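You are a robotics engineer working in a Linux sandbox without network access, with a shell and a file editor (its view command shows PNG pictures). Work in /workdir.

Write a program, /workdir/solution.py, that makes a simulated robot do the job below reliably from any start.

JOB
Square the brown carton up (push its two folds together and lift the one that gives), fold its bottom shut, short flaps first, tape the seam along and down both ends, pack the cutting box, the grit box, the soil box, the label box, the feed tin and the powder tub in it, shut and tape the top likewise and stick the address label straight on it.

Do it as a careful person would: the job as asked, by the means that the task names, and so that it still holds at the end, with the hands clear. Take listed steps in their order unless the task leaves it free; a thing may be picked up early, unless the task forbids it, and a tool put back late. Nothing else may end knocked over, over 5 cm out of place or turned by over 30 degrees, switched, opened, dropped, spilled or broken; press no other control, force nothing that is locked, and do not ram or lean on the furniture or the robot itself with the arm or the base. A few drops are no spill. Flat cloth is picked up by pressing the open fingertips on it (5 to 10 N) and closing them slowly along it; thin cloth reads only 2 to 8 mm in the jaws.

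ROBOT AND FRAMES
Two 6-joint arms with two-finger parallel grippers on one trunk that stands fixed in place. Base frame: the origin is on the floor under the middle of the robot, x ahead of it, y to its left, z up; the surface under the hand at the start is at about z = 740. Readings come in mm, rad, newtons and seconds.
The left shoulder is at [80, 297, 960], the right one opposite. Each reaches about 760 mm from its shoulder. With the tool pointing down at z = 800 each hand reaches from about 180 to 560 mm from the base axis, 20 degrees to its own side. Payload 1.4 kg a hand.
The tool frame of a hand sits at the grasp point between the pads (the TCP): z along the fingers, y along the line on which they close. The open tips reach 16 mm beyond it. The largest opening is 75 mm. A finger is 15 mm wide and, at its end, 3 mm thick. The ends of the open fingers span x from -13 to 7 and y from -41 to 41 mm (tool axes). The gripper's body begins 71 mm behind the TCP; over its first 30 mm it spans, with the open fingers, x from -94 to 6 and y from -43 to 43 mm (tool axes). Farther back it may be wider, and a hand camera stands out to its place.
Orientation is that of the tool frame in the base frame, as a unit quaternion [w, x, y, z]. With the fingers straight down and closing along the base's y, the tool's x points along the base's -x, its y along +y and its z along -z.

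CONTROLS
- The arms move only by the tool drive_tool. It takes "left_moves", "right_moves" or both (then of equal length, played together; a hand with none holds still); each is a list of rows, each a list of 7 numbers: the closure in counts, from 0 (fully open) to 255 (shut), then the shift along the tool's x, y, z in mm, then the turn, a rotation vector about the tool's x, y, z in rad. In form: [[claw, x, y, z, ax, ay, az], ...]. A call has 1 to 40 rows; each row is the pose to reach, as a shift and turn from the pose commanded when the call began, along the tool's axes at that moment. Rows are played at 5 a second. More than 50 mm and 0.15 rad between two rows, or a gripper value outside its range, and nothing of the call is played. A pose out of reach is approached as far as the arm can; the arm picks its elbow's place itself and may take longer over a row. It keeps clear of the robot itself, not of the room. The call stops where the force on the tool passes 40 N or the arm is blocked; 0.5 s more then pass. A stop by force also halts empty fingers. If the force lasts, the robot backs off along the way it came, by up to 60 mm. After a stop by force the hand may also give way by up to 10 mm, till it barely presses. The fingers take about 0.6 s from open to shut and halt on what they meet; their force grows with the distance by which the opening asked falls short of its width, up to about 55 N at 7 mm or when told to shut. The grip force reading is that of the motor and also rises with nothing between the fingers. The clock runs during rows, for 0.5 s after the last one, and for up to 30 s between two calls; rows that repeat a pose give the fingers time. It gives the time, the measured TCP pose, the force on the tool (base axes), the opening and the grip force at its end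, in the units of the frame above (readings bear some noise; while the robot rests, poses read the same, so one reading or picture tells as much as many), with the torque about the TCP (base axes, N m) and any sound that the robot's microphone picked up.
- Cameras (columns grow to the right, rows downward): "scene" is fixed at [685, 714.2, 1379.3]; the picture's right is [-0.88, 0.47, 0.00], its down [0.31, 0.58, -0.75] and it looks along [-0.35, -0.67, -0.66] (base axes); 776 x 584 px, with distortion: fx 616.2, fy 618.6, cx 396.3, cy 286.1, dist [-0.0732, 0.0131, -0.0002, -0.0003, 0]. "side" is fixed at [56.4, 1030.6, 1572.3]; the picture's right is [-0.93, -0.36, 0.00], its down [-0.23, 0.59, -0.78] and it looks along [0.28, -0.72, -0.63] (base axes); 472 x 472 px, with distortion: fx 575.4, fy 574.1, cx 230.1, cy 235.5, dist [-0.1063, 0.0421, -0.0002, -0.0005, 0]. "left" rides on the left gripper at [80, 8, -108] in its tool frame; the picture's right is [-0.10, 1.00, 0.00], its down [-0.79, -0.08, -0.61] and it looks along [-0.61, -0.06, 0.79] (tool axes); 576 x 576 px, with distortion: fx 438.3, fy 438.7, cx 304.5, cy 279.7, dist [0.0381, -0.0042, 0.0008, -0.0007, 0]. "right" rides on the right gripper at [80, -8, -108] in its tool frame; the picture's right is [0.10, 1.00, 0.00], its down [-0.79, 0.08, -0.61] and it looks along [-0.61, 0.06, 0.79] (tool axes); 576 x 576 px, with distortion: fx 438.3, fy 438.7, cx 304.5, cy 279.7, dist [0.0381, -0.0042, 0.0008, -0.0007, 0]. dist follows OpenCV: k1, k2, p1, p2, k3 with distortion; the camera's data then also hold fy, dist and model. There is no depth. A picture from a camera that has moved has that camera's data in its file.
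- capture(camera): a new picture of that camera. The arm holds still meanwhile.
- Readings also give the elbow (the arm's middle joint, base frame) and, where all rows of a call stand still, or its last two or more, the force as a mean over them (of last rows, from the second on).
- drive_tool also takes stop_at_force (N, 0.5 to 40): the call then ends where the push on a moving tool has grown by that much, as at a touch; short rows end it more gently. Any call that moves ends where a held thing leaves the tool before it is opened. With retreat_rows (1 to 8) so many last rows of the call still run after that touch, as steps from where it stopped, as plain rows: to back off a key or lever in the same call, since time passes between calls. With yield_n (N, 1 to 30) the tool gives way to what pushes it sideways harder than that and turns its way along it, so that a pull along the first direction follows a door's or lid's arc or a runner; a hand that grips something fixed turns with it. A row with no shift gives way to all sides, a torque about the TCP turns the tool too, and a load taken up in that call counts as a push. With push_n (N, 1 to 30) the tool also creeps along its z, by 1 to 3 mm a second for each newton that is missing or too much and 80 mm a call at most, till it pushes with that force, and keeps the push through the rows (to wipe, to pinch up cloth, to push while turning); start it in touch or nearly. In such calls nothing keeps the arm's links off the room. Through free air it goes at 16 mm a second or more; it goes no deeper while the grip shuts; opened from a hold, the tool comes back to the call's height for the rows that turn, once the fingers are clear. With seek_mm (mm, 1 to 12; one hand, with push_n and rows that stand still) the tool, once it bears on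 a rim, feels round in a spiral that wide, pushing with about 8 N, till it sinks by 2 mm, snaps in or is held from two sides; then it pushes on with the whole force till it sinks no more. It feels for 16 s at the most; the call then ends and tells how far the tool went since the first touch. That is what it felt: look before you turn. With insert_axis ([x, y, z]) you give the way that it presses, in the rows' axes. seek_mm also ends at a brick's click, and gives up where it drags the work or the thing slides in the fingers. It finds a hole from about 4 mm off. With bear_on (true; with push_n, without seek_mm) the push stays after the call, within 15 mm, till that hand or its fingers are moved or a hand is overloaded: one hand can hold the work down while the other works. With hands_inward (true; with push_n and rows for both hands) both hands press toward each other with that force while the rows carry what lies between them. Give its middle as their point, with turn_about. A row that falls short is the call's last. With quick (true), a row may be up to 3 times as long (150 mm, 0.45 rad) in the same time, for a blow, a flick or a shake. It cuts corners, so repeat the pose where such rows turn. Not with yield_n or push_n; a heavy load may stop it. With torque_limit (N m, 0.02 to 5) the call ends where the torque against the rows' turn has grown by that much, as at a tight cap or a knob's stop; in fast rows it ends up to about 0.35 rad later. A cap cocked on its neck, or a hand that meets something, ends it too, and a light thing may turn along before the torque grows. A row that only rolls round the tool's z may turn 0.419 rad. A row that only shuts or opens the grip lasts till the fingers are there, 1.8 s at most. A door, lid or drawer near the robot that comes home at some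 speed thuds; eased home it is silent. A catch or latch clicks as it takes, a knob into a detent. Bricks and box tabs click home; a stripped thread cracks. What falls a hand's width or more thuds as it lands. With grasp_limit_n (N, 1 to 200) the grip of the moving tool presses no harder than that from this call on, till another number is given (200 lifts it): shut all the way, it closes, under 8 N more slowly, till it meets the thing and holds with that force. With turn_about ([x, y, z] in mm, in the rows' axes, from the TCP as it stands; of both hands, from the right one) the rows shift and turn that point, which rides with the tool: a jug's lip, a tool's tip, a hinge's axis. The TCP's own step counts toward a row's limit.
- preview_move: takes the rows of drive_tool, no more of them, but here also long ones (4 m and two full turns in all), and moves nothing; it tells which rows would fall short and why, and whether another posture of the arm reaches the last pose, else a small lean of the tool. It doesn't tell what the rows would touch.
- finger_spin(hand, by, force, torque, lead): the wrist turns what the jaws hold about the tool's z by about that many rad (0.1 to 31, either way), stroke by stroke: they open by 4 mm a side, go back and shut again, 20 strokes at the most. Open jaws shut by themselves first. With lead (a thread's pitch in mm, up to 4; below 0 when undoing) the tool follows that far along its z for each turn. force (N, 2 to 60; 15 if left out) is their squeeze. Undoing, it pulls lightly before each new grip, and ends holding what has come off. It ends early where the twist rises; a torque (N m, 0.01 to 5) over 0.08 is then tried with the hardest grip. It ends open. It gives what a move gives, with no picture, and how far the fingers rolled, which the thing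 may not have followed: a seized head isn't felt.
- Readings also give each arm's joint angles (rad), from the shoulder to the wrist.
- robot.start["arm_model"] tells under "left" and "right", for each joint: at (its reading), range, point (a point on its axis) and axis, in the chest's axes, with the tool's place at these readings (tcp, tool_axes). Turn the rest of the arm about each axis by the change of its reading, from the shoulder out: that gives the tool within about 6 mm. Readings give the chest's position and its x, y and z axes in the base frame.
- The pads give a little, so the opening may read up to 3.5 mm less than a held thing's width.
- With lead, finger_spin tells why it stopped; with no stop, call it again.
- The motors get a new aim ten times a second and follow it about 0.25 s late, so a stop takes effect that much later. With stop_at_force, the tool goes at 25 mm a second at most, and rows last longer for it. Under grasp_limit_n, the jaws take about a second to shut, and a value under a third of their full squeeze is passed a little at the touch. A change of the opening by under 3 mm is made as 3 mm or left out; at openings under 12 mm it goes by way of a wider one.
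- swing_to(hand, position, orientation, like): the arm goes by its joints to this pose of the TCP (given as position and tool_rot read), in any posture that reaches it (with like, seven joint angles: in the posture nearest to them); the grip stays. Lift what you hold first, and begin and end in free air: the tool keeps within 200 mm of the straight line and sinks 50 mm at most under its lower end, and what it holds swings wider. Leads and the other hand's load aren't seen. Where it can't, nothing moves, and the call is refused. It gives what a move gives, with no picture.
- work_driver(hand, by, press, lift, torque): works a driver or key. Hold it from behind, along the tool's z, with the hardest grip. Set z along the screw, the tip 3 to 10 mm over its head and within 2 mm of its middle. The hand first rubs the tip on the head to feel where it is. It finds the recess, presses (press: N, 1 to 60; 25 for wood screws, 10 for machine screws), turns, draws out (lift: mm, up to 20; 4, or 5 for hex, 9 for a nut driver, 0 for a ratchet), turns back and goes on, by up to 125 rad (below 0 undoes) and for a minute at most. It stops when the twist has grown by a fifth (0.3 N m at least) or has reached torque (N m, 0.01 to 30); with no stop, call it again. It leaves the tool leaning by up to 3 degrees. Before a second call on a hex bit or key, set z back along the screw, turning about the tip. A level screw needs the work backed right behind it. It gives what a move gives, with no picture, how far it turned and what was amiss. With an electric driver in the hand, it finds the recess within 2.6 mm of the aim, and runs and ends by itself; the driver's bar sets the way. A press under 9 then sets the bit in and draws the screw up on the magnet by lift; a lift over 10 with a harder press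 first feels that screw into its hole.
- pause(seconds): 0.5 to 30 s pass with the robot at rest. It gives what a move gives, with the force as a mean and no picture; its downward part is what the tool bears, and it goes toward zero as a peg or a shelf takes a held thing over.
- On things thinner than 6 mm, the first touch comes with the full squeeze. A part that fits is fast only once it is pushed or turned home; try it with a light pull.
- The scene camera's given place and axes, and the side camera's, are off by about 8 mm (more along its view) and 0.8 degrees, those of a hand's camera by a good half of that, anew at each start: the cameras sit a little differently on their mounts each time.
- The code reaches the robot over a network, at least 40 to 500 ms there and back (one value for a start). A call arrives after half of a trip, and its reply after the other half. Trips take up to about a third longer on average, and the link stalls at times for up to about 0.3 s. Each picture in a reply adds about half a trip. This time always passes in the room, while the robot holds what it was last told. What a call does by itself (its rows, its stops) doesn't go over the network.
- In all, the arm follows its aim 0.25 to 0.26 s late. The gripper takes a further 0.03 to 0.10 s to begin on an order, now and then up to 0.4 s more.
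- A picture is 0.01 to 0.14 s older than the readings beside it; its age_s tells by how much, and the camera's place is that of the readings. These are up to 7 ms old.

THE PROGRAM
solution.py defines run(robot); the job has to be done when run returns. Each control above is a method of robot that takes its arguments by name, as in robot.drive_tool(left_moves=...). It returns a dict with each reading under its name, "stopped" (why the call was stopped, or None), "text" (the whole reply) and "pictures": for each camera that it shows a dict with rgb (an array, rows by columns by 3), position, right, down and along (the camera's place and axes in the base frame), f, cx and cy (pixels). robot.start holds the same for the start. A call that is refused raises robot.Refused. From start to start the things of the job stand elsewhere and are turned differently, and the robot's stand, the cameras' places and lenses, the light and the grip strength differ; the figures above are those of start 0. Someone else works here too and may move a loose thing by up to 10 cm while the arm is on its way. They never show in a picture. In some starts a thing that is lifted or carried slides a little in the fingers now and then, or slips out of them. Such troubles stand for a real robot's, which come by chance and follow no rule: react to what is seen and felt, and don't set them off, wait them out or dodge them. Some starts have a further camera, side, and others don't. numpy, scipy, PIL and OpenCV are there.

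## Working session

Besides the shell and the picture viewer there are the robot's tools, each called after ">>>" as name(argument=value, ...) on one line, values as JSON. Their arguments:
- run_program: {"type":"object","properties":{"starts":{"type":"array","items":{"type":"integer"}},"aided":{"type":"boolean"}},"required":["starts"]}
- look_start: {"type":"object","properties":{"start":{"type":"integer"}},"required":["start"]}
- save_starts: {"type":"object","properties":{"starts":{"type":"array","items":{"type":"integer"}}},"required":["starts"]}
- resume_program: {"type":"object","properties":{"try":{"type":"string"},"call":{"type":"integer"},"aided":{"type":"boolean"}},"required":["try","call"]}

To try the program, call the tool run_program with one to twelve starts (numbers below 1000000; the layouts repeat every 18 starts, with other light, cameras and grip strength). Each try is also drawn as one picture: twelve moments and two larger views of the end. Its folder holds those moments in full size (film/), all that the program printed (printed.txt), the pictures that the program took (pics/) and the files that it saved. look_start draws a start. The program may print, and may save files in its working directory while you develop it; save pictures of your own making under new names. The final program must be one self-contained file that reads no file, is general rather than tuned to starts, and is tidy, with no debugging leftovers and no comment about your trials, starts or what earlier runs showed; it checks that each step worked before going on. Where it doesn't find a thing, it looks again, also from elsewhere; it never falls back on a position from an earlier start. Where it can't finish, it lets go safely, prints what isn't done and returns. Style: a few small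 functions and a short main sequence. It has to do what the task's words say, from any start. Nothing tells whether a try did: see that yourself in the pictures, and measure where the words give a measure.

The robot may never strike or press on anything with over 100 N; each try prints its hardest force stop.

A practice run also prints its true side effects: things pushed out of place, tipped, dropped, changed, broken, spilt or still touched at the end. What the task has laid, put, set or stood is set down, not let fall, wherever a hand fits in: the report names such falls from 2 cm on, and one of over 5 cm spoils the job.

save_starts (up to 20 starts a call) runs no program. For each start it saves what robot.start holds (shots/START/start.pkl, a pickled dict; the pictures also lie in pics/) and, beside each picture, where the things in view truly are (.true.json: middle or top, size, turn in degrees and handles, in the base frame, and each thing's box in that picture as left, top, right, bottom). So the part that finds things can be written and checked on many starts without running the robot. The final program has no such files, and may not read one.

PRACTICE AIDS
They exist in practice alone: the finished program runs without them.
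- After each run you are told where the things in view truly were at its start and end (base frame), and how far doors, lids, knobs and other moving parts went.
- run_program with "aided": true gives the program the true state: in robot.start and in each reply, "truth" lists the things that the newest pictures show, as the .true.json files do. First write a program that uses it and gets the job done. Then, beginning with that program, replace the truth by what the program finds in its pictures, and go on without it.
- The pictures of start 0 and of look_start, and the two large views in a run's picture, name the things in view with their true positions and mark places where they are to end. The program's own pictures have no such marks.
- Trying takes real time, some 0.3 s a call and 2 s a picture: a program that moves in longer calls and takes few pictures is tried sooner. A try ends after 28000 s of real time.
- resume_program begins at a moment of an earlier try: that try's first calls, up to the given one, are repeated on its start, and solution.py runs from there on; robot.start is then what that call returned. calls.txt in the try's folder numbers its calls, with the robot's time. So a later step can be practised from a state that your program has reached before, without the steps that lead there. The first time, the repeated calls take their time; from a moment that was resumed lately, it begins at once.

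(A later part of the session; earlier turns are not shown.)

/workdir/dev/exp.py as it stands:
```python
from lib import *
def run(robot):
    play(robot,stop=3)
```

```bash
cd /workdir; printf 'from lib import *\ndef run(robot):\n    play(robot)\n' > dev/exp.py; rm -f dev/log* pics/a.png; cp -r src /tmp/src_v159; cat dev/lib.py; cat dev/aid.py
```

```text
import glob,pickle,time,os
os.environ['OPENBLAS_NUM_THREADS']='1'
for f in sorted(glob.glob('/workdir/src/[a-y]_*.py')): exec(compile(open(f).read(),f,'exec'))
np.set_printoptions(precision=1,suppress=True,linewidth=170); cv2.setNumThreads(1)
exec(compile(open('/workdir/dev/aid.py').read(),'aid.py','exec'))
# practice helpers
import resource,copy
LOG=Record(rig=None,gauge=np.eye(4),line=[],keep=True,quiet=False,verbose=False,flaps=0,corner=0)
def out(*a):
    flush(); print(*a)
def flush():
    if LOG.line: builtins.print('    '+' '.join(LOG.line)); LOG.line=[]
import builtins
def print(*a,**k):
    if LOG.line: l=LOG.line; LOG.line=[]; builtins.print('    '+' '.join(l))
    builtins.print(*a,**k)
def ints(v): return ' '.join(f'{x:.0f}' for x in np.ravel(v)).replace('-0','0')
_call=Rig.call
def call(s,name,**k):
    s.n=getattr(s,'n',0)+1; r=_call(s,name,**k); s.last=r; LOG.rig=s
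    for t in r.get('truth',[]) if r.get('pictures') else []: s.__dict__.setdefault('truth',{})[t['name'].replace('brown carton ','')]=dict(t,n=s.n,clock=s.clock)
    if name=='drive_tool':
        extra=[l for l in r['text'].split('\n') if not l.startswith(('left_','right_','chest','clock','stops so far','left joints','right joints'))]
        for l in [l for l in extra if l.replace(', rip','')!='heard: rip']: LOG.quiet or LOG.line.append(f'<{s.n} '+(l.replace('heard: ','')[:26] if l.startswith('heard') else re.sub(r'out of reach, approached as far as the arm can: row.*?: |; short.*|the force on the tool passed its limit | \(the readings.*|; the commanded.*','',l)[:80])+'>')
    return r
Rig.call=call
TRUE={GUN:'green tape gun',FEEDER:'address label'}
def true_numbers(rig,name):
    t=rig.truth.get(TRUE.get(name,name))
    if not t: return None
    T=pose(t['centre'],turn(Z,float(t['yaw'])+90*(name==FEEDER)))
    if name==FEEDER: T=T@inv(LABEL_AT)
    return getattr(rig,'gauge',np.eye(4))@T
def truth_of(s):
    import json; t={}
    for f in glob.glob(f'/workdir/shots/{s}/pics/*.true.json'): t.update({x['name'].replace('brown carton ',''):x for x in json.load(open(f))['things']})
    return t
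def truth_carton(t):
    th=[v['now'] if k!='back wall' else 180-v['now'] for k,v in t.items() if k.endswith('wall')]
    c=Carton(pose(),np.mean(th) if th else 2); P=[];Q=[]
    for k,n in enumerate(('right','back','left','front')):
        key=n+' wall' if n!='front' else 'brown carton'
        if key in t: P.append(pos(c.wall(k))); Q.append(t[key]['centre'])
        for j,e in ((k,'bottom'),(k+4,'top')):
            if f'{n} {e} flap' in t:
                v=t[f'{n} {e} flap']; c.flaps[j]=v['now']; P+=[pos(c.flap(j)),apply(c.flap(j),43*Z)]; Q+=[v['pivot'],v['centre']]
    P,Q=A(P),A(Q); R=Rotation.align_vectors(Q-Q.mean(0),P-P.mean(0))[0].as_matrix(); c.T=pose(Q.mean(0)-R@P.mean(0),R); return c
def true_carton(rig,shoot=False):
    if shoot: [rig.shoot(c) for c in rig.fixed]
    last=max(v.get('clock',0) for v in rig.truth.values()); t={k:v for k,v in rig.truth.items() if v.get('clock',0)>last-(.1 if shoot else 9)}; c=truth_carton(t)
    for j in range(8):
        k=('right','back','left','front')[j%4]+(' bottom flap',' top flap')[j//4]
        if k not in t and k in rig.truth: c.flaps[j]=rig.truth[k]['now']
    c.T=getattr(rig,'gauge',np.eye(4))@c.T; return c
def slim(shots):
    o=[]
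    for s in shots:
        c=copy.copy(s); c.__dict__={k:v for k,v in vars(s).items() if k not in('spots','looks')}; c.rgb=cv2.imencode('.png',s.rgb)[1]; o.append(c)
    return o
def fat(shots):
    for s in shots: s.rgb=cv2.imdecode(s.rgb,1)
    return shots
def keep(kind,shots,**d):
    rig=LOG.rig
    if LOG.keep and len(shots)<20: pickle.dump(Record(shots=slim(shots),**d),open(f'/workdir/dev/looks/{rig.tag}_{rig.n:04}_{kind}.pkl','wb'))
def note(kind,*a):
    rig=LOG.rig
    if rig is None: return
    has=bool(getattr(rig,'truth',None)) and hasattr(rig,'gauge')
    try:
        if kind=='cost':
            if a[1]>4 or LOG.verbose or len(a)>2 or a[0][-1]=='>': LOG.line.append(f'{a[0]}:{a[1]:.0f}'+(f'({ints(a[2])})' if len(a)>2 else ''))
        elif kind=='thing':
            name,n,q,shots=a; T=true_numbers(rig,name) if has else None
            e=[0,0,0] if T is None else [*(n[:2]-pos(T)[:2]),0 if SIZES[name][0]==SIZES[name][1] else (n[2]-heading(T[:3,0])+90)%180-90]
            if len(shots)<20 and (np.abs(e).max()>2.5 or q<.22 or LOG.verbose): LOG.line.append(f'[{name[:7]} {rig.n} e{ints(e)} q{100*q:.0f}/{len(shots)}]')
            keep('thing',shots,name=name,found=n,quality=q,true=T)
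        elif kind=='carton':
            c,guess,q,shots=a; t=true_carton(rig) if has else c; up=slice(0,4) if c.T[2,2]>0 else slice(4,8); lyingc=abs(c.T[2,2])<.5
            e=norm(pos(c.T)-pos(t.T))>4 or apart(ori(c.T),ori(t.T))>1.5 or q<.55; g=norm(pos(guess.T)-pos(t.T))>9 or apart(ori(guess.T),ori(t.T))>4
            if not(e or g or LOG.verbose or not has): LOG.line.append(f'c{rig.n}'+(f'({ints(pos(t.T)[:2])} h{heading(t.T[:3,0])%180:.0f} k{t.corner:.0f}'+('' if lyingc else f' f{ints(t.flaps[up])}')+')' if abs(t.flaps-LOG.flaps).max()>6 or abs(t.corner-LOG.corner)>6 else '')); LOG.flaps,LOG.corner=t.flaps,t.corner
            else: out(f'  c{rig.n} at {ints(pos(t.T)[:2])} h{heading(t.T[:3,0])%180:.0f} k{t.corner:.0f}'+(f' f[{ints(t.flaps)}]' if t.corner>20 else '')+f' | guess {ints((pos(guess.T)-pos(t.T)))} r{apart(ori(guess.T),ori(t.T)):.0f} | seen {ints(pos(c.T)-pos(t.T))} r{apart(ori(c.T),ori(t.T)):.0f} k{c.corner-t.corner:.0f}'+('' if lyingc else f' f[{ints((c.flaps-t.flaps)[up])}]')+f' q{100*q:.0f}/{len(shots)}')
            keep('carton',shots,found=c,guess=guess,quality=q,true=t)
        elif kind=='tape':
            LOG.line.append(f'[tape '+' '.join(''.join(str(min(9,int(10*v))) for v in r) for r in a[0])+']'); keep('tape',a[2],carton=a[1])
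        elif kind=='label':
            LOG.line.append(f'[label {ints(a[0])} q{100*a[1]:.0f}]'); keep('label',a[2],found=a[0],quality=a[1])
        elif kind=='grip':
            if abs(a[1]-a[2])>3.5: LOG.line.append(f'[grip {a[0]} {a[1]:.0f}/{a[2]:.0f}]')
        else: LOG.line.append(f'[{kind} '+' '.join(ints(x) if not isinstance(x,str) else x for x in a)+']')
    except Exception as e: out('note failed',kind,repr(e))
def stamp(r): return f"{r.get('clock',0):.2f}_{r['left_position'][0]:.1f}_{r['right_position'][0]:.1f}"
def save(rig,scene,i,**more):
    if 'left_position' not in rig.last or 'clock' not in rig.last: rig.wait(.5)
    d={k:v for k,v in vars(rig).items() if k not in('robot','last','shots')}; pickle.dump((d,scene,i,more),open(f'/workdir/dev/states/{rig.tag}_{i}_{rig.n}_{stamp(rig.last)}.pkl','wb'))
def load(robot,pat=None):
    fs=sorted(glob.glob(f'/workdir/dev/states/{pat or "*"}.pkl'),key=os.path.getmtime)[::-1]; num=lambda s:A(s.split('_')[-3:],float)
    f=fs[0] if pat else min(fs,key=lambda f:norm(num(f[:-4])-num(stamp(robot.start))))
    if not pat: print('=== load',os.path.basename(f),stamp(robot.start))
    d,scene,i,more=pickle.load(open(f,'rb')); rig=Rig.__new__(Rig); rig.__dict__.update(d); rig.robot=robot; rig.heard=set(); rig.errors={n:rig.error[k] for n,k in SLOTS.items()}; [(setattr(a,'error',rig.errors[a.hand]),a.__dict__.setdefault('held',None)) for a in rig.arms]
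    if not hasattr(scene,'fixtures'): scene.fixtures=[scene.board,box(pose((400,min(scene.home[1,3]-265 if scene.home is not None else -650,-650)-200,1100)),(1600,400,1200))]; scene.handy=scene.things[GUN].T
    if robot: rig.take(robot.start); rig.last=robot.start
    LOG.rig=rig; return rig,scene,i
def begin(robot):
    if robot.start.get('clock',0)>0: return load(robot)
    rig=Rig(robot); rig.truth={t['name'].replace('brown carton ',''):dict(t,n=0) for t in robot.start.get('truth',[])}
    cam=robot.start['pictures']['scene']['position']; rig.tag=f'{int(round(cam[0]*10))}'
    scene=find_things(rig); c=pos(scene.carton.T)
    lay=int(np.argmin([norm(A(truth_of(i).get('brown carton',{'centre':[0]*3})['centre'])[:2]+[0,-85]-c[:2])+sum(norm(A(truth_of(i)[n]['centre'])-pos(scene.things[n].T)) if n in truth_of(i) else 15 for n in GOODS) for i in range(18)]))
    rig.tag=f'{lay:02}-{rig.tag}'
    if rig.truth:
        names=[n for n in SIZES if true_numbers(rig,n) is not None and n!=FEEDER]; f=A([pos(scene.things[n].T) for n in names]+[c]); t=A([pos(true_numbers(rig,n)) for n in names]+[pos(true_carton(rig).T)]); f[:,2]=t[:,2]=0
        R=Rotation.align_vectors(f-f.mean(0),t-t.mean(0))[0].as_matrix(); rig.gauge=pose(f.mean(0)-R@t.mean(0),R); worst=norm(apply(rig.gauge,t)-f).max()
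    else: worst=0
    out(f'=== {rig.tag} cams {rig.fixed} y{cam[1]:.0f} worst {worst:.0f} near {scene.near:.0f}'); return rig,scene,0
def play(robot,stop=99,retry=True):
    t0=time.time(); rig,scene,first=begin(robot)
    try:
        for i,step in list(enumerate(STEPS))[first:stop]:
            save(rig,scene,i); out(f'{i} {step.__name__} @{rig.n}'); persist(rig,scene,step) if retry else step(rig,scene)
        save(rig,scene,min(stop,len(STEPS)))
        if stop>=len(STEPS): clear_hands(rig,scene)
        out('DONE',end:='')
    except Failed as e: out('FAILED',rig.n,repr(e))
    finally: out(f'  end @{rig.n} sim {rig.clock:.0f} real {time.time()-t0:.0f} cpu {time.process_time():.0f} mem {resource.getrusage(0).ru_maxrss//1024}')
    return rig,scene
def snap(rig,c):
    p=rig.shoot(c); rig.__dict__.setdefault('shots',[]).append(p); return p
def sheet(ps,cols=4,h=400,name='a'):
    ims=[np.ascontiguousarray((p.rgb if hasattr(p,'rgb') else p)[...,::-1]) for p in ps]; ims=[cv2.resize(i,(i.shape[1]*h//i.shape[0],h),interpolation=cv2.INTER_AREA) for i in ims]
    rows=[np.hstack(ims[i:i+cols]) for i in range(0,len(ims),cols)]; w=max(r.shape[1] for r in rows)
    cv2.imwrite(f'/workdir/pics/{name}.png',np.vstack([np.pad(r,((0,0),(0,w-r.shape[1]),(0,0))) for r in rows]))
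def drawn(shot,*sets):
    im=shot.rgb.copy()
    for bs,col in sets:
        for b in bs:
            P=shot.project(apply(b.T,A(list(itertools.product((-1,1),repeat=3)))*b.half)); cv2.polylines(im,[cv2.convexHull(np.int32(P.clip(-3000,3000)))],True,col)
    return im
def looks(pat):
    for f in sorted(glob.glob(f'/workdir/dev/looks/{pat}.pkl')):
        d=pickle.load(open(f,'rb')); fat(d.shots); d.file=os.path.basename(f)[:-4]; yield d
def brief(rig,tag='',*arms):
    out(f'{tag} [{rig.n}]',' | '.join(f"{a.hand[0]} {ints(apply(a.T,a.point))} e{ints(apply(a.T,a.point)-apply(a.aim,a.point))} r{apart(ori(a.T),ori(a.aim)):.0f} F{ints(a.felt)} w{a.opening:.0f}" for a in arms or rig.arms))
def dirs(p): return [(int(heading(T[:3,2])),int(angle(T[:3,2],-Z)),int(heading(T[:3,0]))) for T in p]
def dataset(pat="*",k=0,n=1):
    for f in sorted(glob.glob(f"/workdir/dev/set/{pat}.pkl"))[k::n]: yield pickle.load(open(f,'rb'))
def trace(cams=(),split=True,when=lambda rig:True):
    """prints the state after every stage of every move"""
    _move=Rig.move
    def move(s,paths,forces=None,widths=None,**k):
        n=max(len(np.reshape(p,(-1,4,4))) for p in paths.values())
        if not when(s) or (n>9 and not forces): return _move(s,paths,forces,widths=widths,**k)
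        for i in range(n) if split else [None]:
            pick=lambda d,sh:d and {a:(v if i is None else np.broadcast_to(v,(n,)+sh)[i]) for a,v in d.items()}
            r=_move(s,pick(paths,(4,4)),pick(forces,(3,)),widths=pick(widths,()),**k)
            t=true_carton(s,True); [snap(s,c) for c in cams]
            brief(s,f'{ints(pos(t.T))} h{heading(t.T[:3,0])%180:.0f} k{t.corner:.0f}'+(f' f[{ints(t.flaps[:4] if t.T[2,2]>0 else t.flaps[4:])}]' if abs(t.T[2,2])>.5 else ''),*paths)
            if r: return r
    Rig.move=move
def gun_state(rig,tag=''):
    rig.shoot('scene'); t=rig.truth['green tape gun']; G=inv(rig.right.T@inv(rig.right.hold))@rig.gauge
    c,h=apply(G,t['centre']),apply(G,t['handles'][0]); out(f'  {tag} @{rig.n} t{rig.clock:.0f} gun {ints(c)} handle {ints(h)} droop {np.degrees(np.arctan2(h[2]-c[2],c[0]-h[0])):.1f} tilt {t.get("tilt")} w{rig.right.opening:.1f} f{rig.last.get("right_grasp_force")}'+('' if t['n']==rig.n else ' old'))
def held_trace():
    """after each move with a load: where the thing truly is in the hand"""
    _move=Rig.move; import lib; _grasp=lib.grasp
    def grasp(rig,scene,arm,name,*a): LOG.held=name; return _grasp(rig,scene,arm,name,*a)
    lib.grasp=grasp
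    def move(s,paths,*a,**k):
        arms=[x for x in paths if x.load and LOG.held!=GUN]
        try: return _move(s,paths,*a,**k)
        finally:
            for arm in arms:
                s.shoot(arm.hand); t=s.truth.get(LOG.held); G=arm.T@inv(arm.hold)
                LOG.line.append(f"{{{s.n} z{G[2,3]-740:.0f} w{arm.opening:.0f} "+(f"{ints(apply(inv(G)@s.gauge,t['centre']))} t{t.get('tilt',0):.0f}/{angle(G[:3,2],Z):.0f}" if t and t['n']==s.n else '?')+'}')
    Rig.move=move
```

>>> run_program(starts=[47,48,50,51,52,53], aided=true)

```text
start 47: the program ran to its end; ended at 1390 s after 741 calls; force stops 0; side effects: none; picture: runs/159_start47/film.png
truly, at the start (base frame, mm): brown carton middle [325.0, -35.0, 742.0], turned -90.0 degrees; cutting box middle [247.0, 220.0, 760.0], turned -163.0 degrees; brown carton inside top [280.0, -35.0, 828.0], turned -90.0 degrees; grit box middle [240.0, 356.0, 759.0], turned 156.0 degrees; soil box middle [411.0, 264.0, 760.0], turned -144.0 degrees; label box middle [292.0, 116.0, 752.0], turned 3.0 degrees; feed tin middle [518.0, 287.0, 759.0], turned -46.0 degrees; powder tub middle [197.0, 140.0, 760.0], turned 131.0 degrees; address label middle [550.0, -260.0, 815.0], turned -90.0 degrees; brown carton left bottom flap middle [235.0, 0.0, 749.0], turned to 0.0 degrees (shut 90.0, open 0.0); brown carton front bottom flap middle [231.0, -35.0, 742.0], turned to 0.0 degrees (shut 90.0, open 0.0); brown carton left wall middle [325.0, 0.0, 749.0], turned to 2.0 degrees (shut 90.0, open 0.0); brown carton left top flap middle [415.0, 0.0, 749.0], turned to 0.0 degrees (shut 90.0, open 0.0); brown carton back bottom flap middle [231.0, -205.0, 752.0], turned to 0.0 degrees (shut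 90.0, open 0.0); brown carton front top flap middle [419.0, -35.0, 742.0], turned to 0.0 degrees (shut 90.0, open 0.0); brown carton back wall middle [325.0, -205.0, 752.0], turned to 178.0 degrees (shut 90.0, open 0.0)
truly, at the end (base frame, mm): brown carton middle [484.0, 21.0, 792.0], turned -83.0 degrees; address label middle [438.0, 16.0, 845.0], turned 7.0 degrees; green tape gun middle [359.0, -459.0, 769.0], turned 11.0 degrees; brown carton left top flap middle [387.0, 92.0, 839.0], turned to 90.0 degrees (shut 90.0, open 0.0); brown carton left wall middle [383.0, 135.0, 792.0], turned to 91.9 degrees (shut 90.0, open 0.0); brown carton right top flap middle [408.0, -64.0, 839.0], turned to 90.0 degrees (shut 90.0, open 0.0); brown carton right wall middle [411.0, -107.0, 792.0], turned to 91.9 degrees (shut 90.0, open 0.0); brown carton back top flap middle [353.0, 11.0, 843.0], turned to 90.0 degrees (shut 90.0, open 0.0); brown carton back wall middle [310.0, 7.0, 792.0], turned to 88.1 degrees (shut 90.0, open 0.0); brown carton front top flap middle [441.0, 16.0, 843.0], turned to 90.2 degrees (shut 90.0, open 0.0); label feeder middle [576.0, -260.0, 777.0], turned -90.0 degrees
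truly, parts that move: brown carton left bottom flap turns from 90 (shut) to 0 (open) degrees: 0 at the start, 0 to 154.8 on the way, 89.7 at the end; brown carton front bottom flap turns from 90 (shut) to 0 (open) degrees: 0 at the start, -8.4 to 90.3 on the way, 90 at the end; brown carton left wall turns from 90 (shut) to 0 (open) degrees: 2 at the start, 2 to 100.1 on the way, 91.9 at the end; brown carton left top flap turns from 90 (shut) to 0 (open) degrees: 0 at the start, -1.5 to 124.5 on the way, 90 at the end; brown carton back bottom flap turns from 90 (shut) to 0 (open) degrees: 0 at the start, -5.9 to 90.3 on the way, 90 at the end; brown carton front top flap turns from 90 (shut) to 0 (open) degrees: 0 at the start, 0 to 90.3 on the way, 90.2 at the end; brown carton back wall turns from 90 (shut) to 0 (open) degrees: 178 at the start, 45 to 178 on the way, 88.1 at the end; brown carton right bottom flap turns from 90 (shut) to 0 (open) degrees: -0 at the start, -0 to 150.6 on the way, 89.7 at the end

start 48: the program ran to its end; ended at 1176 s after 648 calls; force stops 0; side effects: none; picture: runs/159_start48/film.png
truly, at the start (base frame, mm): brown carton middle [425.0, -35.0, 742.0], turned -90.0 degrees; cutting box middle [314.0, 261.0, 760.0], turned -176.0 degrees; brown carton inside top [380.0, -35.0, 828.0], turned -90.0 degrees; grit box middle [474.0, 246.0, 759.0], turned 12.0 degrees; soil box middle [460.0, 351.0, 760.0], turned -116.0 degrees; label box middle [349.0, 157.0, 752.0], turned 29.0 degrees; feed tin middle [294.0, 351.0, 759.0], turned 139.0 degrees; powder tub middle [589.0, 201.0, 760.0], turned -7.0 degrees; address label middle [650.0, -260.0, 815.0], turned -90.0 degrees; brown carton front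 bottom flap middle [331.0, -35.0, 742.0], turned to 0.0 degrees (shut 90.0, open 0.0); brown carton left bottom flap middle [335.0, 0.0, 749.0], turned to 0.0 degrees (shut 90.0, open 0.0); brown carton back bottom flap middle [331.0, -205.0, 752.0], turned to 0.0 degrees (shut 90.0, open 0.0); brown carton left wall middle [425.0, 0.0, 749.0], turned to 2.0 degrees (shut 90.0, open 0.0); brown carton right bottom flap middle [335.0, -240.0, 745.0], turned to -0.0 degrees (shut 90.0, open 0.0); brown carton back wall middle [425.0, -205.0, 752.0], turned to 178.0 degrees (shut 90.0, open 0.0); brown carton right wall middle [425.0, -240.0, 745.0], turned to 2.0 degrees (shut 90.0, open 0.0)
truly, at the end (base frame, mm): brown carton middle [491.0, 25.0, 792.0], turned -80.0 degrees; address label middle [445.0, 20.0, 845.0], turned 10.0 degrees; brown carton left top flap middle [390.0, 91.0, 839.0], turned to 89.7 degrees (shut 90.0, open 0.0); brown carton left wall middle [385.0, 134.0, 792.0], turned to 92.1 degrees (shut 90.0, open 0.0); green tape gun middle [456.0, -461.0, 769.0], turned 11.0 degrees; brown carton right top flap middle [420.0, -64.0, 839.0], turned to 89.7 degrees (shut 90.0, open 0.0); brown carton right wall middle [425.0, -107.0, 792.0], turned to 92.1 degrees (shut 90.0, open 0.0); brown carton back top flap middle [362.0, 9.0, 843.0], turned to 89.9 degrees (shut 90.0, open 0.0); brown carton back wall middle [319.0, 2.0, 792.0], turned to 87.9 degrees (shut 90.0, open 0.0); brown carton front top flap middle [449.0, 18.0, 843.0], turned to 90.0 degrees (shut 90.0, open 0.0)
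truly, parts that move: brown carton front bottom flap turns from 90 (shut) to 0 (open) degrees: 0 at the start, -3.2 to 90.3 on the way, 90 at the end; brown carton left bottom flap turns from 90 (shut) to 0 (open) degrees: 0 at the start, 0 to 156.1 on the way, 89.7 at the end; brown carton back bottom flap turns from 90 (shut) to 0 (open) degrees: 0 at the start, -2.1 to 90.3 on the way, 90 at the end; brown carton left wall turns from 90 (shut) to 0 (open) degrees: 2 at the start, 2 to 100.6 on the way, 92.1 at the end; brown carton right bottom flap turns from 90 (shut) to 0 (open) degrees: -0 at the start, -0 to 152 on the way, 89.7 at the end; brown carton back wall turns from 90 (shut) to 0 (open) degrees: 178 at the start, 45 to 178 on the way, 87.9 at the end; brown carton right wall turns from 90 (shut) to 0 (open) degrees: 2 at the start, 2 to 135 on the way, 92.1 at the end; brown carton back top flap turns from 90 (shut) to 0 (open) degrees: 0 at the start, 0 to 90.3 on the way, 89.9 at the end

start 50: the program ran to its end; ended at 1234 s after 684 calls; force stops 0; side effects: none; picture: runs/159_start50/film.png
truly, at the start (base frame, mm): brown carton middle [450.0, -80.0, 742.0], turned -115.0 degrees; cutting box middle [500.0, 267.0, 760.0], turned 136.0 degrees; brown carton inside top [409.0, -61.0, 828.0], turned -115.0 degrees; grit box middle [385.0, 111.0, 759.0], turned 7.0 degrees; soil box middle [600.0, 132.0, 760.0], turned -26.0 degrees; label box middle [392.0, 239.0, 752.0], turned -100.0 degrees; feed tin middle [655.0, 296.0, 759.0], turned -164.0 degrees; powder tub middle [497.0, 120.0, 760.0], turned 174.0 degrees; address label middle [646.0, -308.0, 815.0], turned -84.0 degrees; brown carton back bottom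 flap middle [293.0, -195.0, 752.0], turned to 0.0 degrees (shut 90.0, open 0.0); brown carton front bottom flap middle [364.0, -41.0, 742.0], turned to 0.0 degrees (shut 90.0, open 0.0); brown carton left bottom flap middle [382.0, -11.0, 749.0], turned to 0.0 degrees (shut 90.0, open 0.0); brown carton right bottom flap middle [282.0, -229.0, 745.0], turned to -0.0 degrees (shut 90.0, open 0.0); brown carton back wall middle [379.0, -234.0, 752.0], turned to 178.0 degrees (shut 90.0, open 0.0); brown carton left wall middle [464.0, -48.0, 749.0], turned to 2.0 degrees (shut 90.0, open 0.0); brown carton right wall middle [364.0, -266.0, 745.0], turned to 2.0 degrees (shut 90.0, open 0.0)
truly, at the end (base frame, mm): brown carton middle [476.0, 19.0, 792.0], turned -85.0 degrees; address label middle [434.0, 13.0, 845.0], turned 6.0 degrees; brown carton left top flap middle [383.0, 89.0, 839.0], turned to 90.0 degrees (shut 90.0, open 0.0); brown carton left wall middle [378.0, 132.0, 792.0], turned to 89.6 degrees (shut 90.0, open 0.0); brown carton right top flap middle [397.0, -68.0, 839.0], turned to 90.0 degrees (shut 90.0, open 0.0); brown carton right wall middle [401.0, -111.0, 792.0], turned to 89.6 degrees (shut 90.0, open 0.0); brown carton back top flap middle [346.0, 6.0, 843.0], turned to 90.0 degrees (shut 90.0, open 0.0); brown carton front top flap middle [433.0, 15.0, 843.0], turned to 90.2 degrees (shut 90.0, open 0.0); brown carton back wall middle [303.0, 2.0, 792.0], turned to 90.4 degrees (shut 90.0, open 0.0)
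truly, parts that move: brown carton back bottom flap turns from 90 (shut) to 0 (open) degrees: 0 at the start, -5.5 to 90.4 on the way, 90 at the end; brown carton front bottom flap turns from 90 (shut) to 0 (open) degrees: 0 at the start, -7.8 to 90.5 on the way, 90 at the end; brown carton left bottom flap turns from 90 (shut) to 0 (open) degrees: 0 at the start, 0 to 156.6 on the way, 89.7 at the end; brown carton right bottom flap turns from 90 (shut) to 0 (open) degrees: -0 at the start, -0 to 152.3 on the way, 89.7 at the end; brown carton back wall turns from 90 (shut) to 0 (open) degrees: 178 at the start, 45 to 178 on the way, 90.4 at the end; brown carton left wall turns from 90 (shut) to 0 (open) degrees: 2 at the start, 2 to 101.1 on the way, 89.6 at the end; brown carton right wall turns from 90 (shut) to 0 (open) degrees: 2 at the start, 2 to 135 on the way, 89.6 at the end; brown carton back top flap turns from 90 (shut) to 0 (open) degrees: 0 at the start, 0 to 90.3 on the way, 90 at the end

start 51: the program ran to its end; ended at 1551 s after 692 calls; force stops 0; side effects: none; picture: runs/159_start51/film.png
truly, at the start (base frame, mm): brown carton middle [325.0, -85.0, 742.0], turned -90.0 degrees; cutting box middle [220.0, 153.0, 760.0], turned -153.0 degrees; brown carton inside top [280.0, -85.0, 828.0], turned -90.0 degrees; grit box middle [236.0, 296.0, 759.0], turned -2.0 degrees; soil box middle [360.0, 317.0, 760.0], turned 106.0 degrees; label box middle [360.0, 82.0, 752.0], turned 8.0 degrees; feed tin middle [453.0, 202.0, 759.0], turned 36.0 degrees; powder tub middle [509.0, -31.0, 760.0], turned 129.0 degrees; address label middle [550.0, -310.0, 815.0], turned -90.0 degrees; brown carton left bottom flap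 middle [235.0, -50.0, 749.0], turned to 0.0 degrees (shut 90.0, open 0.0); brown carton front bottom flap middle [231.0, -85.0, 742.0], turned to 0.0 degrees (shut 90.0, open 0.0); brown carton left wall middle [325.0, -50.0, 749.0], turned to 2.0 degrees (shut 90.0, open 0.0); brown carton left top flap middle [415.0, -50.0, 749.0], turned to 0.0 degrees (shut 90.0, open 0.0); brown carton back bottom flap middle [231.0, -255.0, 752.0], turned to 0.0 degrees (shut 90.0, open 0.0); brown carton front top flap middle [419.0, -85.0, 742.0], turned to 0.0 degrees (shut 90.0, open 0.0); brown carton back wall middle [325.0, -255.0, 752.0], turned to 178.0 degrees (shut 90.0, open 0.0)
truly, at the end (base frame, mm): brown carton middle [477.0, 39.0, 792.0], turned -82.0 degrees; address label middle [430.0, 34.0, 845.0], turned 9.0 degrees; brown carton left top flap middle [379.0, 107.0, 839.0], turned to 89.7 degrees (shut 90.0, open 0.0); brown carton left wall middle [374.0, 150.0, 792.0], turned to 91.5 degrees (shut 90.0, open 0.0); green tape gun middle [356.0, -509.0, 769.0], turned 11.0 degrees; brown carton right top flap middle [403.0, -48.0, 839.0], turned to 89.7 degrees (shut 90.0, open 0.0); brown carton back top flap middle [347.0, 26.0, 843.0], turned to 89.8 degrees (shut 90.0, open 0.0); brown carton right wall middle [407.0, -91.0, 792.0], turned to 91.5 degrees (shut 90.0, open 0.0); brown carton front top flap middle [435.0, 33.0, 843.0], turned to 90.0 degrees (shut 90.0, open 0.0); brown carton back wall middle [305.0, 20.0, 792.0], turned to 88.5 degrees (shut 90.0, open 0.0); label feeder middle [576.0, -310.0, 777.0], turned -90.0 degrees
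truly, parts that move: brown carton left bottom flap turns from 90 (shut) to 0 (open) degrees: 0 at the start, 0 to 152.6 on the way, 89.7 at the end; brown carton front bottom flap turns from 90 (shut) to 0 (open) degrees: 0 at the start, -1.1 to 90.3 on the way, 90 at the end; brown carton left wall turns from 90 (shut) to 0 (open) degrees: 2 at the start, 2 to 98.8 on the way, 91.5 at the end; brown carton left top flap turns from 90 (shut) to 0 (open) degrees: 0 at the start, -1.5 to 125.5 on the way, 89.7 at the end; brown carton back bottom flap turns from 90 (shut) to 0 (open) degrees: 0 at the start, -0.8 to 90.3 on the way, 90 at the end; brown carton front top flap turns from 90 (shut) to 0 (open) degrees: 0 at the start, -0.2 to 90.3 on the way, 90 at the end; brown carton back wall turns from 90 (shut) to 0 (open) degrees: 178 at the start, 45.4 to 178 on the way, 88.5 at the end; brown carton back top flap turns from 90 (shut) to 0 (open) degrees: 0 at the start, 0 to 90.3 on the way, 89.8 at the end

start 52: the program ran to its end; ended at 1413 s after 690 calls; force stops 0; side effects: none; picture: runs/159_start52/film.png
truly, at the start (base frame, mm): brown carton middle [407.0, -55.0, 742.0], turned -95.0 degrees; cutting box middle [327.0, 344.0, 760.0], turned 97.0 degrees; brown carton inside top [362.0, -52.0, 828.0], turned -95.0 degrees; grit box middle [462.0, 359.0, 759.0], turned -156.0 degrees; soil box middle [606.0, 184.0, 760.0], turned -119.0 degrees; label box middle [333.0, 255.0, 752.0], turned -6.0 degrees; feed tin middle [567.0, 306.0, 759.0], turned 162.0 degrees; powder tub middle [623.0, -40.0, 760.0], turned -163.0 degrees; address label middle [650.0, -260.0, 815.0], turned -90.0 degrees; brown carton front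 bottom flap middle [313.0, -47.0, 742.0], turned to 0.0 degrees (shut 90.0, open 0.0); brown carton left bottom flap middle [320.0, -13.0, 749.0], turned to 0.0 degrees (shut 90.0, open 0.0); brown carton left wall middle [410.0, -20.0, 749.0], turned to 2.0 degrees (shut 90.0, open 0.0); brown carton back bottom flap middle [299.0, -217.0, 752.0], turned to 0.0 degrees (shut 90.0, open 0.0); brown carton back wall middle [392.0, -225.0, 752.0], turned to 178.0 degrees (shut 90.0, open 0.0); brown carton right bottom flap middle [299.0, -252.0, 745.0], turned to -0.0 degrees (shut 90.0, open 0.0); brown carton right wall middle [389.0, -260.0, 745.0], turned to 2.0 degrees (shut 90.0, open 0.0)
truly, at the end (base frame, mm): brown carton middle [493.0, 35.0, 792.0], turned -82.0 degrees; address label middle [446.0, 31.0, 845.0], turned 9.0 degrees; brown carton left top flap middle [394.0, 103.0, 839.0], turned to 89.9 degrees (shut 90.0, open 0.0); brown carton left wall middle [389.0, 146.0, 792.0], turned to 92.1 degrees (shut 90.0, open 0.0); green tape gun middle [459.0, -459.0, 769.0], turned 11.0 degrees; brown carton back top flap middle [363.0, 23.0, 843.0], turned to 89.8 degrees (shut 90.0, open 0.0); brown carton right top flap middle [419.0, -52.0, 839.0], turned to 89.9 degrees (shut 90.0, open 0.0); brown carton right wall middle [424.0, -95.0, 792.0], turned to 92.1 degrees (shut 90.0, open 0.0); brown carton back wall middle [320.0, 16.0, 792.0], turned to 87.9 degrees (shut 90.0, open 0.0); brown carton front top flap middle [450.0, 29.0, 843.0], turned to 90.2 degrees (shut 90.0, open 0.0)
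truly, parts that move: brown carton front bottom flap turns from 90 (shut) to 0 (open) degrees: 0 at the start, -2.6 to 90.4 on the way, 90 at the end; brown carton left bottom flap turns from 90 (shut) to 0 (open) degrees: 0 at the start, 0 to 156.7 on the way, 89.7 at the end; brown carton left wall turns from 90 (shut) to 0 (open) degrees: 2 at the start, 2 to 104.5 on the way, 92.1 at the end; brown carton back bottom flap turns from 90 (shut) to 0 (open) degrees: 0 at the start, -2.2 to 90.4 on the way, 90 at the end; brown carton back wall turns from 90 (shut) to 0 (open) degrees: 178 at the start, 45 to 178 on the way, 87.9 at the end; brown carton right bottom flap turns from 90 (shut) to 0 (open) degrees: -0 at the start, -0 to 154.1 on the way, 89.7 at the end; brown carton right wall turns from 90 (shut) to 0 (open) degrees: 2 at the start, 2 to 135 on the way, 92.1 at the end; brown carton back top flap turns from 90 (shut) to 0 (open) degrees: 0 at the start, 0 to 90.3 on the way, 89.8 at the end

start 53: the program ran to its end; ended at 1707 s after 841 calls; force stops 2, the hardest at 40 N; side effects: pk carton left top is still touched; pk carton right top is still touched; soil box was let fall 3 cm into its place; label box was let fall 3 cm into its place; picture: runs/159_start53/film.png
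truly, at the start (base frame, mm): brown carton middle [415.0, 95.0, 742.0], turned -90.0 degrees; cutting box middle [236.0, 433.0, 760.0], turned -103.0 degrees; brown carton inside top [370.0, 96.0, 828.0], turned -90.0 degrees; grit box middle [309.0, 307.0, 759.0], turned -97.0 degrees; soil box middle [366.0, 438.0, 760.0], turned 56.0 degrees; label box middle [417.0, 323.0, 752.0], turned 128.0 degrees; feed tin middle [512.0, 347.0, 759.0], turned -120.0 degrees; powder tub middle [513.0, 461.0, 760.0], turned 161.0 degrees; address label middle [667.0, -128.0, 815.0], turned -83.0 degrees; brown carton back bottom flap middle [320.0, -74.0, 752.0], turned to 0.0 degrees (shut 90.0, open 0.0); brown carton front bottom flap middle [321.0, 96.0, 742.0], turned to 0.0 degrees (shut 90.0, open 0.0); brown carton left bottom flap middle [325.0, 131.0, 749.0], turned to 0.0 degrees (shut 90.0, open 0.0); brown carton back wall middle [414.0, -74.0, 752.0], turned to 178.0 degrees (shut 90.0, open 0.0); brown carton left wall middle [415.0, 131.0, 749.0], turned to 2.0 degrees (shut 90.0, open 0.0); brown carton back top flap middle [508.0, -75.0, 752.0], turned to 0.0 degrees (shut 90.0, open 0.0); brown carton front top flap middle [509.0, 95.0, 742.0], turned to 0.0 degrees (shut 90.0, open 0.0)
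truly, at the end (base frame, mm): brown carton middle [480.0, -11.0, 792.0], turned -39.0 degrees; cutting box middle [368.0, -103.0, 766.0], turned 140.0 degrees; brown carton inside top [425.0, -79.0, 748.0], turned -39.0 degrees; grit box middle [447.0, -40.0, 765.0], turned -41.0 degrees; soil box middle [454.0, -155.0, 767.0], turned -41.0 degrees; label box middle [407.0, -71.0, 758.0], turned 138.0 degrees; feed tin middle [506.0, -76.0, 766.0], turned -155.0 degrees; powder tub middle [497.0, -124.0, 767.0], turned 101.0 degrees; address label middle [667.0, -128.0, 815.0], turned -83.0 degrees; brown carton right top flap middle [516.0, -152.0, 882.0], turned to 2.7 degrees (shut 90.0, open 0.0); brown carton right wall middle [518.0, -153.0, 792.0], turned to 92.1 degrees (shut 90.0, open 0.0); brown carton left top flap middle [329.0, -1.0, 882.0], turned to 1.3 degrees (shut 90.0, open 0.0); brown carton right bottom flap middle [485.0, -125.0, 745.0], turned to 89.7 degrees (shut 90.0, open 0.0); brown carton left wall middle [328.0, 0.0, 792.0], turned to 92.1 degrees (shut 90.0, open 0.0); brown carton front top flap middle [484.0, -5.0, 886.0], turned to -9.5 degrees (shut 90.0, open 0.0); brown carton back top flap middle [378.0, -128.0, 882.0], turned to 25.3 degrees (shut 90.0, open 0.0)
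truly, parts that move: brown carton back bottom flap turns from 90 (shut) to 0 (open) degrees: 0 at the start, -2.3 to 90.4 on the way, 90 at the end; brown carton front bottom flap turns from 90 (shut) to 0 (open) degrees: 0 at the start, -5 to 90.3 on the way, 90 at the end; brown carton left bottom flap turns from 90 (shut) to 0 (open) degrees: 0 at the start, 0 to 156.2 on the way, 89.7 at the end; brown carton back wall turns from 90 (shut) to 0 (open) degrees: 178 at the start, 45 to 178 on the way, 87.9 at the end; brown carton left wall turns from 90 (shut) to 0 (open) degrees: 2 at the start, 2 to 135 on the way, 92.1 at the end; brown carton back top flap turns from 90 (shut) to 0 (open) degrees: 0 at the start, -0.1 to 67.8 on the way, 25.3 at the end; brown carton front top flap turns from 90 (shut) to 0 (open) degrees: 0 at the start, -26 to 1.5 on the way, -9.5 at the end; brown carton right bottom flap turns from 90 (shut) to 0 (open) degrees: -0 at the start, -0 to 149.7 on the way, 89.7 at the end
```

```bash
cd /workdir; mkdir -p /tmp/logs159; cp dev/log* /tmp/logs159/; python3 dev/show.py | cut -c1-1300
```

```text
=== 17-5110 ['scene', 'side'] 3 near 197 |0@56 [tape gu 75 e8 2 1 q15/3] |1@76  |2@122 c143 at 394 -64 h138 k86 f[1 1 11 1 0 0 0 0] | guess -2 13 0 r0 | seen 2 -3 0 r2 k1 f[4 -3 4 4] q65/4 |3@144  c163 at 395 -61 h139 k88 f[89 -1 94 -2 0 0 0 0] | guess 1 -5 0 r3 | seen 2 0 0 r2 k1 f[-8 -4 -1 6] q58/4 |4@164  c179 at 400 -65 h138 k92 f[91 90 93 90 0 0 0 0] | guess -2 3 0 r2 | seen 1 -8 0 r2 k-0 f[-1 0 -3 0] q47/3 [strip broke ] [no rip ] [wall 11] [no rip ] [wall 31]
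Trouble: the carton is not where it was seen c255 at 321 -4 h135 k92 f[90 90 93 90 0 0 0 0] | guess 79 -69 0 r1 | seen 0 -2 0 r2 k0 f[-4 8 -4 -14] q53/4 <256 l-body> c274 at 400 -59 h136 k92 f[90 90 93 90 0 0 0 0] | guess 2 -1 0 r2 | seen 2 4 0 r0 k1 f[-4 8 -4 -14] q69/4 [T] |5@344 |6@379 powdl>:14 router:135 router:56 feedl>:14 feedl>:14 feedr:15 router:179 [feed ti 499 e-7 3 0 q26/1] router:35 cuttl:12 [cutting 568 e10 38 3 q27/1] <597 the left forearm leant on something, up to 13 N> <598 the left forearm leant on something, up to 13 N> gritl>:12 router:151 [feel 84 82 84 85 85 79 63 45 27] label:18 [feel 28 28 28 28 28 27 28 28 27] |7@707 <734 stopped in row 1 (left hand): the arm was blocked (hand on something outside)>
Trouble: a flap does not give c744 at 413 -86 h141 k92 f[90 90 90 90 1 25 0 -10] | guess -12 27 0 r3 | seen 1 3 0 r0 k-0 f[1 2 3 1] q72/4 
Trouble: a flap does not give <804 stopped in row 4 (right hand): at 40 N>
Trouble: a flap does not give <839 stopped in row 4 (left hand): at 40 N>
Trouble: a flap does not give
FAILED 841 Failed('"fold in" failed four times') end @841 sim 1707
=== 15-449 ['scene', 'side'] 3 near 155 |0@56 |1@92 routel:67 |2@138 |3@160 |4@181  router:15 [T] |5@253 |6@291 [powder 294 e4 12 0 q35/1] cuttl>:18 cuttl:13 gritl>:11 router:23 |7@525 |8@545 tip:14 router:16 [T] |9@624 |10@642 [label 2 3 0 11 q54] [label 0 3 1 q78]
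DONE  end @692 sim 1551
=== 11-5220 ['scene', 'side'] 2 near 169 |0@56 |1@90 |2@125 pinch:62 |3@149 |4@169 router:16 [T] |5@239 |6@275 label:10 [feed ti 320 e-6 4 0 q28/1] soill:10 cuttl:16 gritl>:16 gritl:11 powdl>:24 [grip powder tub 48/43] <468 stopped in row 3 (left hand): the held thing left the tool>
Trouble: something slipped out of the left hand [powder 474 e10 -2 0 q0/3] [powder 478 e10 -2 0 q0/6] [powder 478 e-35 77 0 q0/6]
Trouble: the powder tub is not seen powdl>:23 |7@542 |8@580 router:16 [T] |9@659 |10@693 [label 2 2 0 11 q35] [label -2 0 0 q67]
DONE  end @741 sim 1390
=== 14-5372 ['scene', 'side'] 3 near 290 |0@56 <80 stopped in row 3 (left hand): the held thing left the tool>
Trouble: something slipped out of the left hand |1@110  tip:21 |2@163 |3@186 |4@206 [T] |5@275 |6@312  cuttl:12 gritl:15 [grit bo 470 e-12 0 77 q17/1] |7@499 |8@519  [T] |9@596 |10@632 [label 3 0 0 13 q46] [label -1 -3 1 q59]
DONE  end @684 sim 1234
=== 16-2361 ['scene', 'side'] 2 near 268 |0@56 |1@92 [ahead 2 1] [ahead 34 -14] [ahead 62 -38] [ahead 2 0] [ahead 34 -4] [ahead 62 -10] [ahead 88 -11] [ahead 100 -13] |2@149 |3@173 |4@194 [T] |5@263 |6@300  cuttl:11 gritl:14 [grit bo 463 e164 104 65 q14/1] gritl:14 |7@500  c520 at 423 -76 h136 k92 f[90 90 90 90 72 1 35 0] | guess -20 33 0 r4 | seen 1 1 0 r0 k-1 f[5 2 60 -1] q82/4 |8@521 [T] |9@599  |10@635 [label 5 1 0 13 q45] [label 1 1 0 q62]
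DONE  end @690 sim 1413
=== 12-5624 ['scene', 'side'] 2 near 251 |0@56 |1@74 |2@111 |3@133 |4@153 [T] |5@222  c238 at 368 -73 h119 k92 f[90 90 91 90 0 1 0 1] | guess 44 13 0 r19 | seen 2 0 0 r0 k0 q79/4 |6@256 [powder 276 e-7 -5 0 q30/1] feedl:10 gritl:11 |7@443 |8@480 tip:10 [T] |9@559  |10@596 [label 1 4 1 12 q52] [label 1 0 0 q54]
DONE  end @648 sim 1176
```

```bash
cd /workdir; f=$(grep -l '17-5110' /tmp/logs159/*); sed -n '/^6 pack/,$p' $f | cut -c1-1500; cat src/h_shut.py
```

```text
6 pack @379
    powdl>:14 c402 c419 powdr:8 router:135 router:56 c447 feedl>:14 c472 feedl>:14 [feed ti 475 e3 2 0 q41/1] c496 feedr:15 router:179 [feed ti 499 e-7 3 0 q26/1] router:35 c523 soill:6
  c549 at 368 -54 h142 k92 f[90 90 90 90 -1 1 -2 1] | guess 11 4 0 r3 | seen 2 3 0 r1 k-1 f[2 3 1 2] q70/4
    tip:7 c565 cuttl:12 [cutting 568 e10 38 3 q27/1] [cutting 572 e2 -3 1 q41/3]
  c595 at 370 -39 h139 k92 f[90 90 90 90 -1 1 -3 1] | guess 19 -13 0 r0 | seen 1 2 0 r0 k-0 f[1 2 0 1] q71/4
    tip:4 <597 the left forearm leant on something, up to 13 N> <598 the left forearm leant on something, up to 13 N> c611 gritl>:12 [grit bo 614 e3 2 0 q34/1] c636 gritr:8 router:151 [feel 84] [feel 82] [feel 84] [feel 85] [feel 85] [feel 79] [feel 63] [feel 45] [feel 27]
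  c672 at 383 -49 h134 k92 f[90 90 90 90 -1 25 0 -10] | guess 6 -2 0 r5 | seen 1 1 0 r0 k-0 f[0 -10 2 1] q67/4
    label:18 [feel 28] [feel 28] [feel 28] [feel 28] [feel 28] [feel 27] [feel 28] [feel 28] [feel 27]
  c706 at 372 -45 h135 k92 f[90 90 90 90 -1 25 -3 -10] | guess 13 -2 0 r1 | seen 1 2 0 r0 k-0 f[0 0 2 1] q71/4
7 fold_in @707
    c723(399 -61 h138 k92 f-1 25 -3 -10) tip:7 tip:4 tip:7 tip:4 <734 stopped in row 1 (left hand): the arm was blocked (hand on something outside)>
Trouble: a flap does not give
  c744 at 413 -86 h141 k92 f[90 90 90 90 1 25 0 -10] | guess -12 27 0 r3 | seen 1 3 0 r0 k-0 f[1 2 3 1] q72/4
    c760 tip:7 tip:5 tip:7 tip:5
Trouble: a flap does not give
  c778 at 383 -45 h135 k92 f[90 90 90 90 1 25 0 -10] | guess 17 -16 0 r2 | seen 1 2 0 r0 k0 f[0 -9 1 2] q71/4
    c795 tip:6 tip:5 tip:6 tip:5 <804 stopped in row 4 (right hand): at 40 N>
Trouble: a flap does not give
  c814 at 411 -83 h140 k92 f[90 90 90 90 2 25 0 -10] | guess -9 24 0 r2 | seen 1 2 0 r0 k-0 f[1 -1 2 2] q72/4
    c830 tip:7 tip:4 tip:7 tip:4 <839 stopped in row 4 (left hand): at 40 N>
Trouble: a flap does not give
FAILED 841 Failed('"fold in" failed four times')
  end @841 sim 1707 real 1424 cpu 118 mem 569


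# ---------------------------------------------------------------- folding an end shut

HOLDING = -17 * Z
SHANK = A([(x, side * np.interp(d, (0, 16, 36, 51), (3, 6, 9, 15)), 16 - d) for d in range(0, 52, 4) for side in (-1, 1)
           for x in (6, np.interp(d, (0, 16, 36, 51), (-8, -17, -30, -48)))]) - TIP


def flap_stages(arm, carton, ks, k, plan, room, turns=ORIENTATIONS):
    """Stages for a fingertip on flap k while the flaps ks follow a plan of (bend, distance from the crease, force, offset)."""
    stages = []
    for bend, radius, force, offset in plan:
        now = carton.folded({j: bend + carton.flaps[j] * np.interp(bend, (45, 90), (1, 0)) * (carton.flaps[j] < 30) for j in ks})
        F = now.flap(k)
        place = apply(F, (CARD / 2, offset * np.sign(F[1, 1]), radius))
        out, _, up = np.moveaxis(ori(F).T @ turns @ SHANK.T, 1, 0)
        sunk = np.where(up < FLAP - radius + 4, -out, 0).max(1)
        frames = links(arm.hand, joints(arm.hand, placed(place, turns, TIP))[0])
        creep = 1000 * (torques(frames, place, F[:3, 0]) * torques(frames, place, F[:3, 2])) @ (1 / STIFFNESS + GIVE)
        liking = (np.maximum(0, sunk - 5) / 2) ** 2 + (angle(turns[:, :, 2], -F[:3, 0] - .5 * Z) / 60) ** 2 + (creep / 1.2) ** 2
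        if not force:
            liking += 30 * (joints(arm.hand, placed(place + 15 * Z + 18 * F[:3, 0], turns, TIP))[1] < .08)
        stages.append((place, -(force + .01) * F[:3, 0], room + now.panels(), liking))
    return stages


def close_in(rig, paths, stages):
    """Brings shut fingertips to the start of their paths, last from outside and above."""
    for arm, path in paths.items():
        arm.width, arm.point = 0, TIP
        rig.travel(arm, moved(path[0], 15 * Z - 18 * unit(stages[arm][1][1])), stages[arm][0][2])
    rig.move({arm: path[0] for arm, path in paths.items()}, speed=60)
    rig.settle(*paths, within=2.5, tries=2)


def press_along(rig, paths, stages, steps):
    """Takes the fingertips through these of their stages, pressing harder where one falls behind."""
    extra = dict.fromkeys(paths, 0)
    for i in steps:
        forces = {arm: stages[arm][i][1] + extra[arm] * unit(stages[arm][i][1]) for arm in paths}
        stopped = rig.move(at_stage(paths, i), forces, speed=60) not in (None, SHORT, CROWDED)
        for arm in paths:
            lag = -arm.ahead @ unit(forces[arm]) - 5
            extra[arm] = np.clip(extra[arm] + .2 * lag, 0, 9)
            if stopped or lag > 40:
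                raise Failed('a flap does not give')


def seam_of(carton):
    """The level direction of the seam, toward the left."""
    return unit(carton.T[:3, 0] * (1, 1, 0)) * np.sign(carton.T[1, 0])


def upper_flaps(carton):
    """The numbers of the upper end's flaps: the short ones left and right, the long ones near and far."""
    end = 0 if carton.T[2, 2] > 0 else 4
    return ([end + k for k in ((0, 2) if carton.T[1, 0] > 0 else (2, 0))],
            [end + k for k in ((3, 1) if carton.T[0, 1] > 0 else (1, 3))])


def fold_short_flaps(rig, carton, room, bend):
    """Both hands press the short flaps in past flat and hold them there until the creases have set."""
    ks = upper_flaps(carton)[0]
    plan = [(*p, 0) for p in ((-16, 64, 0), (0, 64, 2), (20, 64, 4), (45, 64, 4.5), (70, 64, 5), (95, 62, 5), ((95 + bend) / 2, 58, 4), (bend, 54, 3.5))]
    stages = {arm: flap_stages(arm, carton, ks, k, plan, room) for arm, k in zip(rig.arms, ks)}
    paths = {}
    for arm in rig.arms * 2:
        paths[arm] = fingertip_path(rig, arm, stages[arm], partner=paths.get(rig.other(arm)))
    close_in(rig, paths, stages)
    press_along(rig, paths, stages, range(1, len(plan)))
    rig.wait(5)
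    rig.move(at_stage(paths, [6, 5, 4, 3, 2, 1]), dict.fromkeys(paths, 0 * Z), speed=90)
    return carton.folded({k: bend - 50 for k in ks})


def bridge(carton):
    """The left hand laid along the far side of the seam, so that its fingertips and its camera hold both short flaps down."""
    seam = seam_of(carton)
    tip = pos(carton.T) - 78 * seam + 34 * np.cross(seam, Z) + (HEIGHT / 2 - 16) * Z
    return placed(tip, axes(-sin(51) * seam - cos(51) * Z, -Z), (6, 0, 16))


def long_flap_paths(rig, carton, room, bridged):
    """Stages and paths of the right hand on the near flap and of the left, with its jaws level and across the seam, on the far one."""
    (left, right), ks = rig.arms, upper_flaps(carton)[1]
    plan = [(*p, 30) for p in ((-16, 72, 0), (0, 72, 2), (20, 72, 5), (45, 71, 6), (68, 68, 6), (90, 64, 7))]
    turns = level_jaws(times(turn(Z, A([45, 60, 75, 90, 105, 120, 135])), seam_of(carton)), np.arange(-50, 51, 10))
    stages = {left: flap_stages(left, carton, ks, ks[1], plan + plan[-1:], room, turns),
              right: flap_stages(right, carton, ks, ks[0], plan + [(90, 64, 7, -50)], room)}
    paths = {left: fingertip_path(rig, left, stages[left], 3, None, turns)}
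    beside = [bridge(carton)] * 4 + list(paths[left][4:]) if bridged else paths[left]
    paths[right] = fingertip_path(rig, right, stages[right], partner=beside)
    paths[left] = fingertip_path(rig, left, stages[left], 3, paths[right][[4, 4, 4, 4, 4, 5, 6]] if bridged else paths[right], turns)
    return stages, paths


def fold_long_flaps(rig, carton, room, bridged, hold_at):
    """Both hands fold the long flaps; then the left spreads its fingers over the seam, so far along it, and holds them alone."""
    left, right = rig.arms
    left.width = right.width = 0
    stages, paths = long_flap_paths(rig, carton, room, bridged)
    if bridged:
        over = bridge(carton)
        close_in(rig, {right: paths[right]}, stages)
        rig.travel(left, moved(over, 70 * Z), room + carton.panels())
        rig.settle(left, within=2, tries=2)
        left.point = A([58., 4, -49])
        rig.move({left: over}, {left: -9 * Z}, speed=50, rest=2)
        press_along(rig, {right: paths[right]}, stages, (1, 2, 3))
        rig.move({left: moved(over, 110 * Z)}, {left: 0 * Z})
        press_along(rig, {right: paths[right]}, stages, (4,))
        close_in(rig, {left: paths[left]}, stages)
        press_along(rig, {left: paths[left]}, stages, (1, 2, 3, 4))
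    else:
        close_in(rig, paths, stages)
        press_along(rig, paths, stages, (1, 2, 3, 4))
    press_along(rig, paths, stages, (5,))
    seam = seam_of(carton)
    far = np.cross(seam, Z)
    rig.move({left: left.aim, right: paths[right][[5, 6, 6]]}, {left: -10 * Z, right: [-5 * Z, -5 * Z - 3 * seam, -10 * Z]}, speed=60)
    width = 48 / abs(left.aim[:3, 1] @ far)
    over = placed(pos(carton.T) + TOP * Z + hold_at * seam, ori(left.aim), leading_edge(ori(left.aim), -Z) * (1, 0, 1))
    rig.move({left: [left.aim, over, over]}, {left: [-4 * Z, -4 * Z + 3 * unit(pos(over) - pos(left.aim)), HOLDING]}, speed=40, widths={left: [0, width, width]})
    rig.move({right: [right.aim, moved(right.aim, 30 * Z - 40 * right.aim[:3, 2])]}, {right: 0 * Z})
    return carton.folded({k: 90 for pair in upper_flaps(carton) for k in pair})
```

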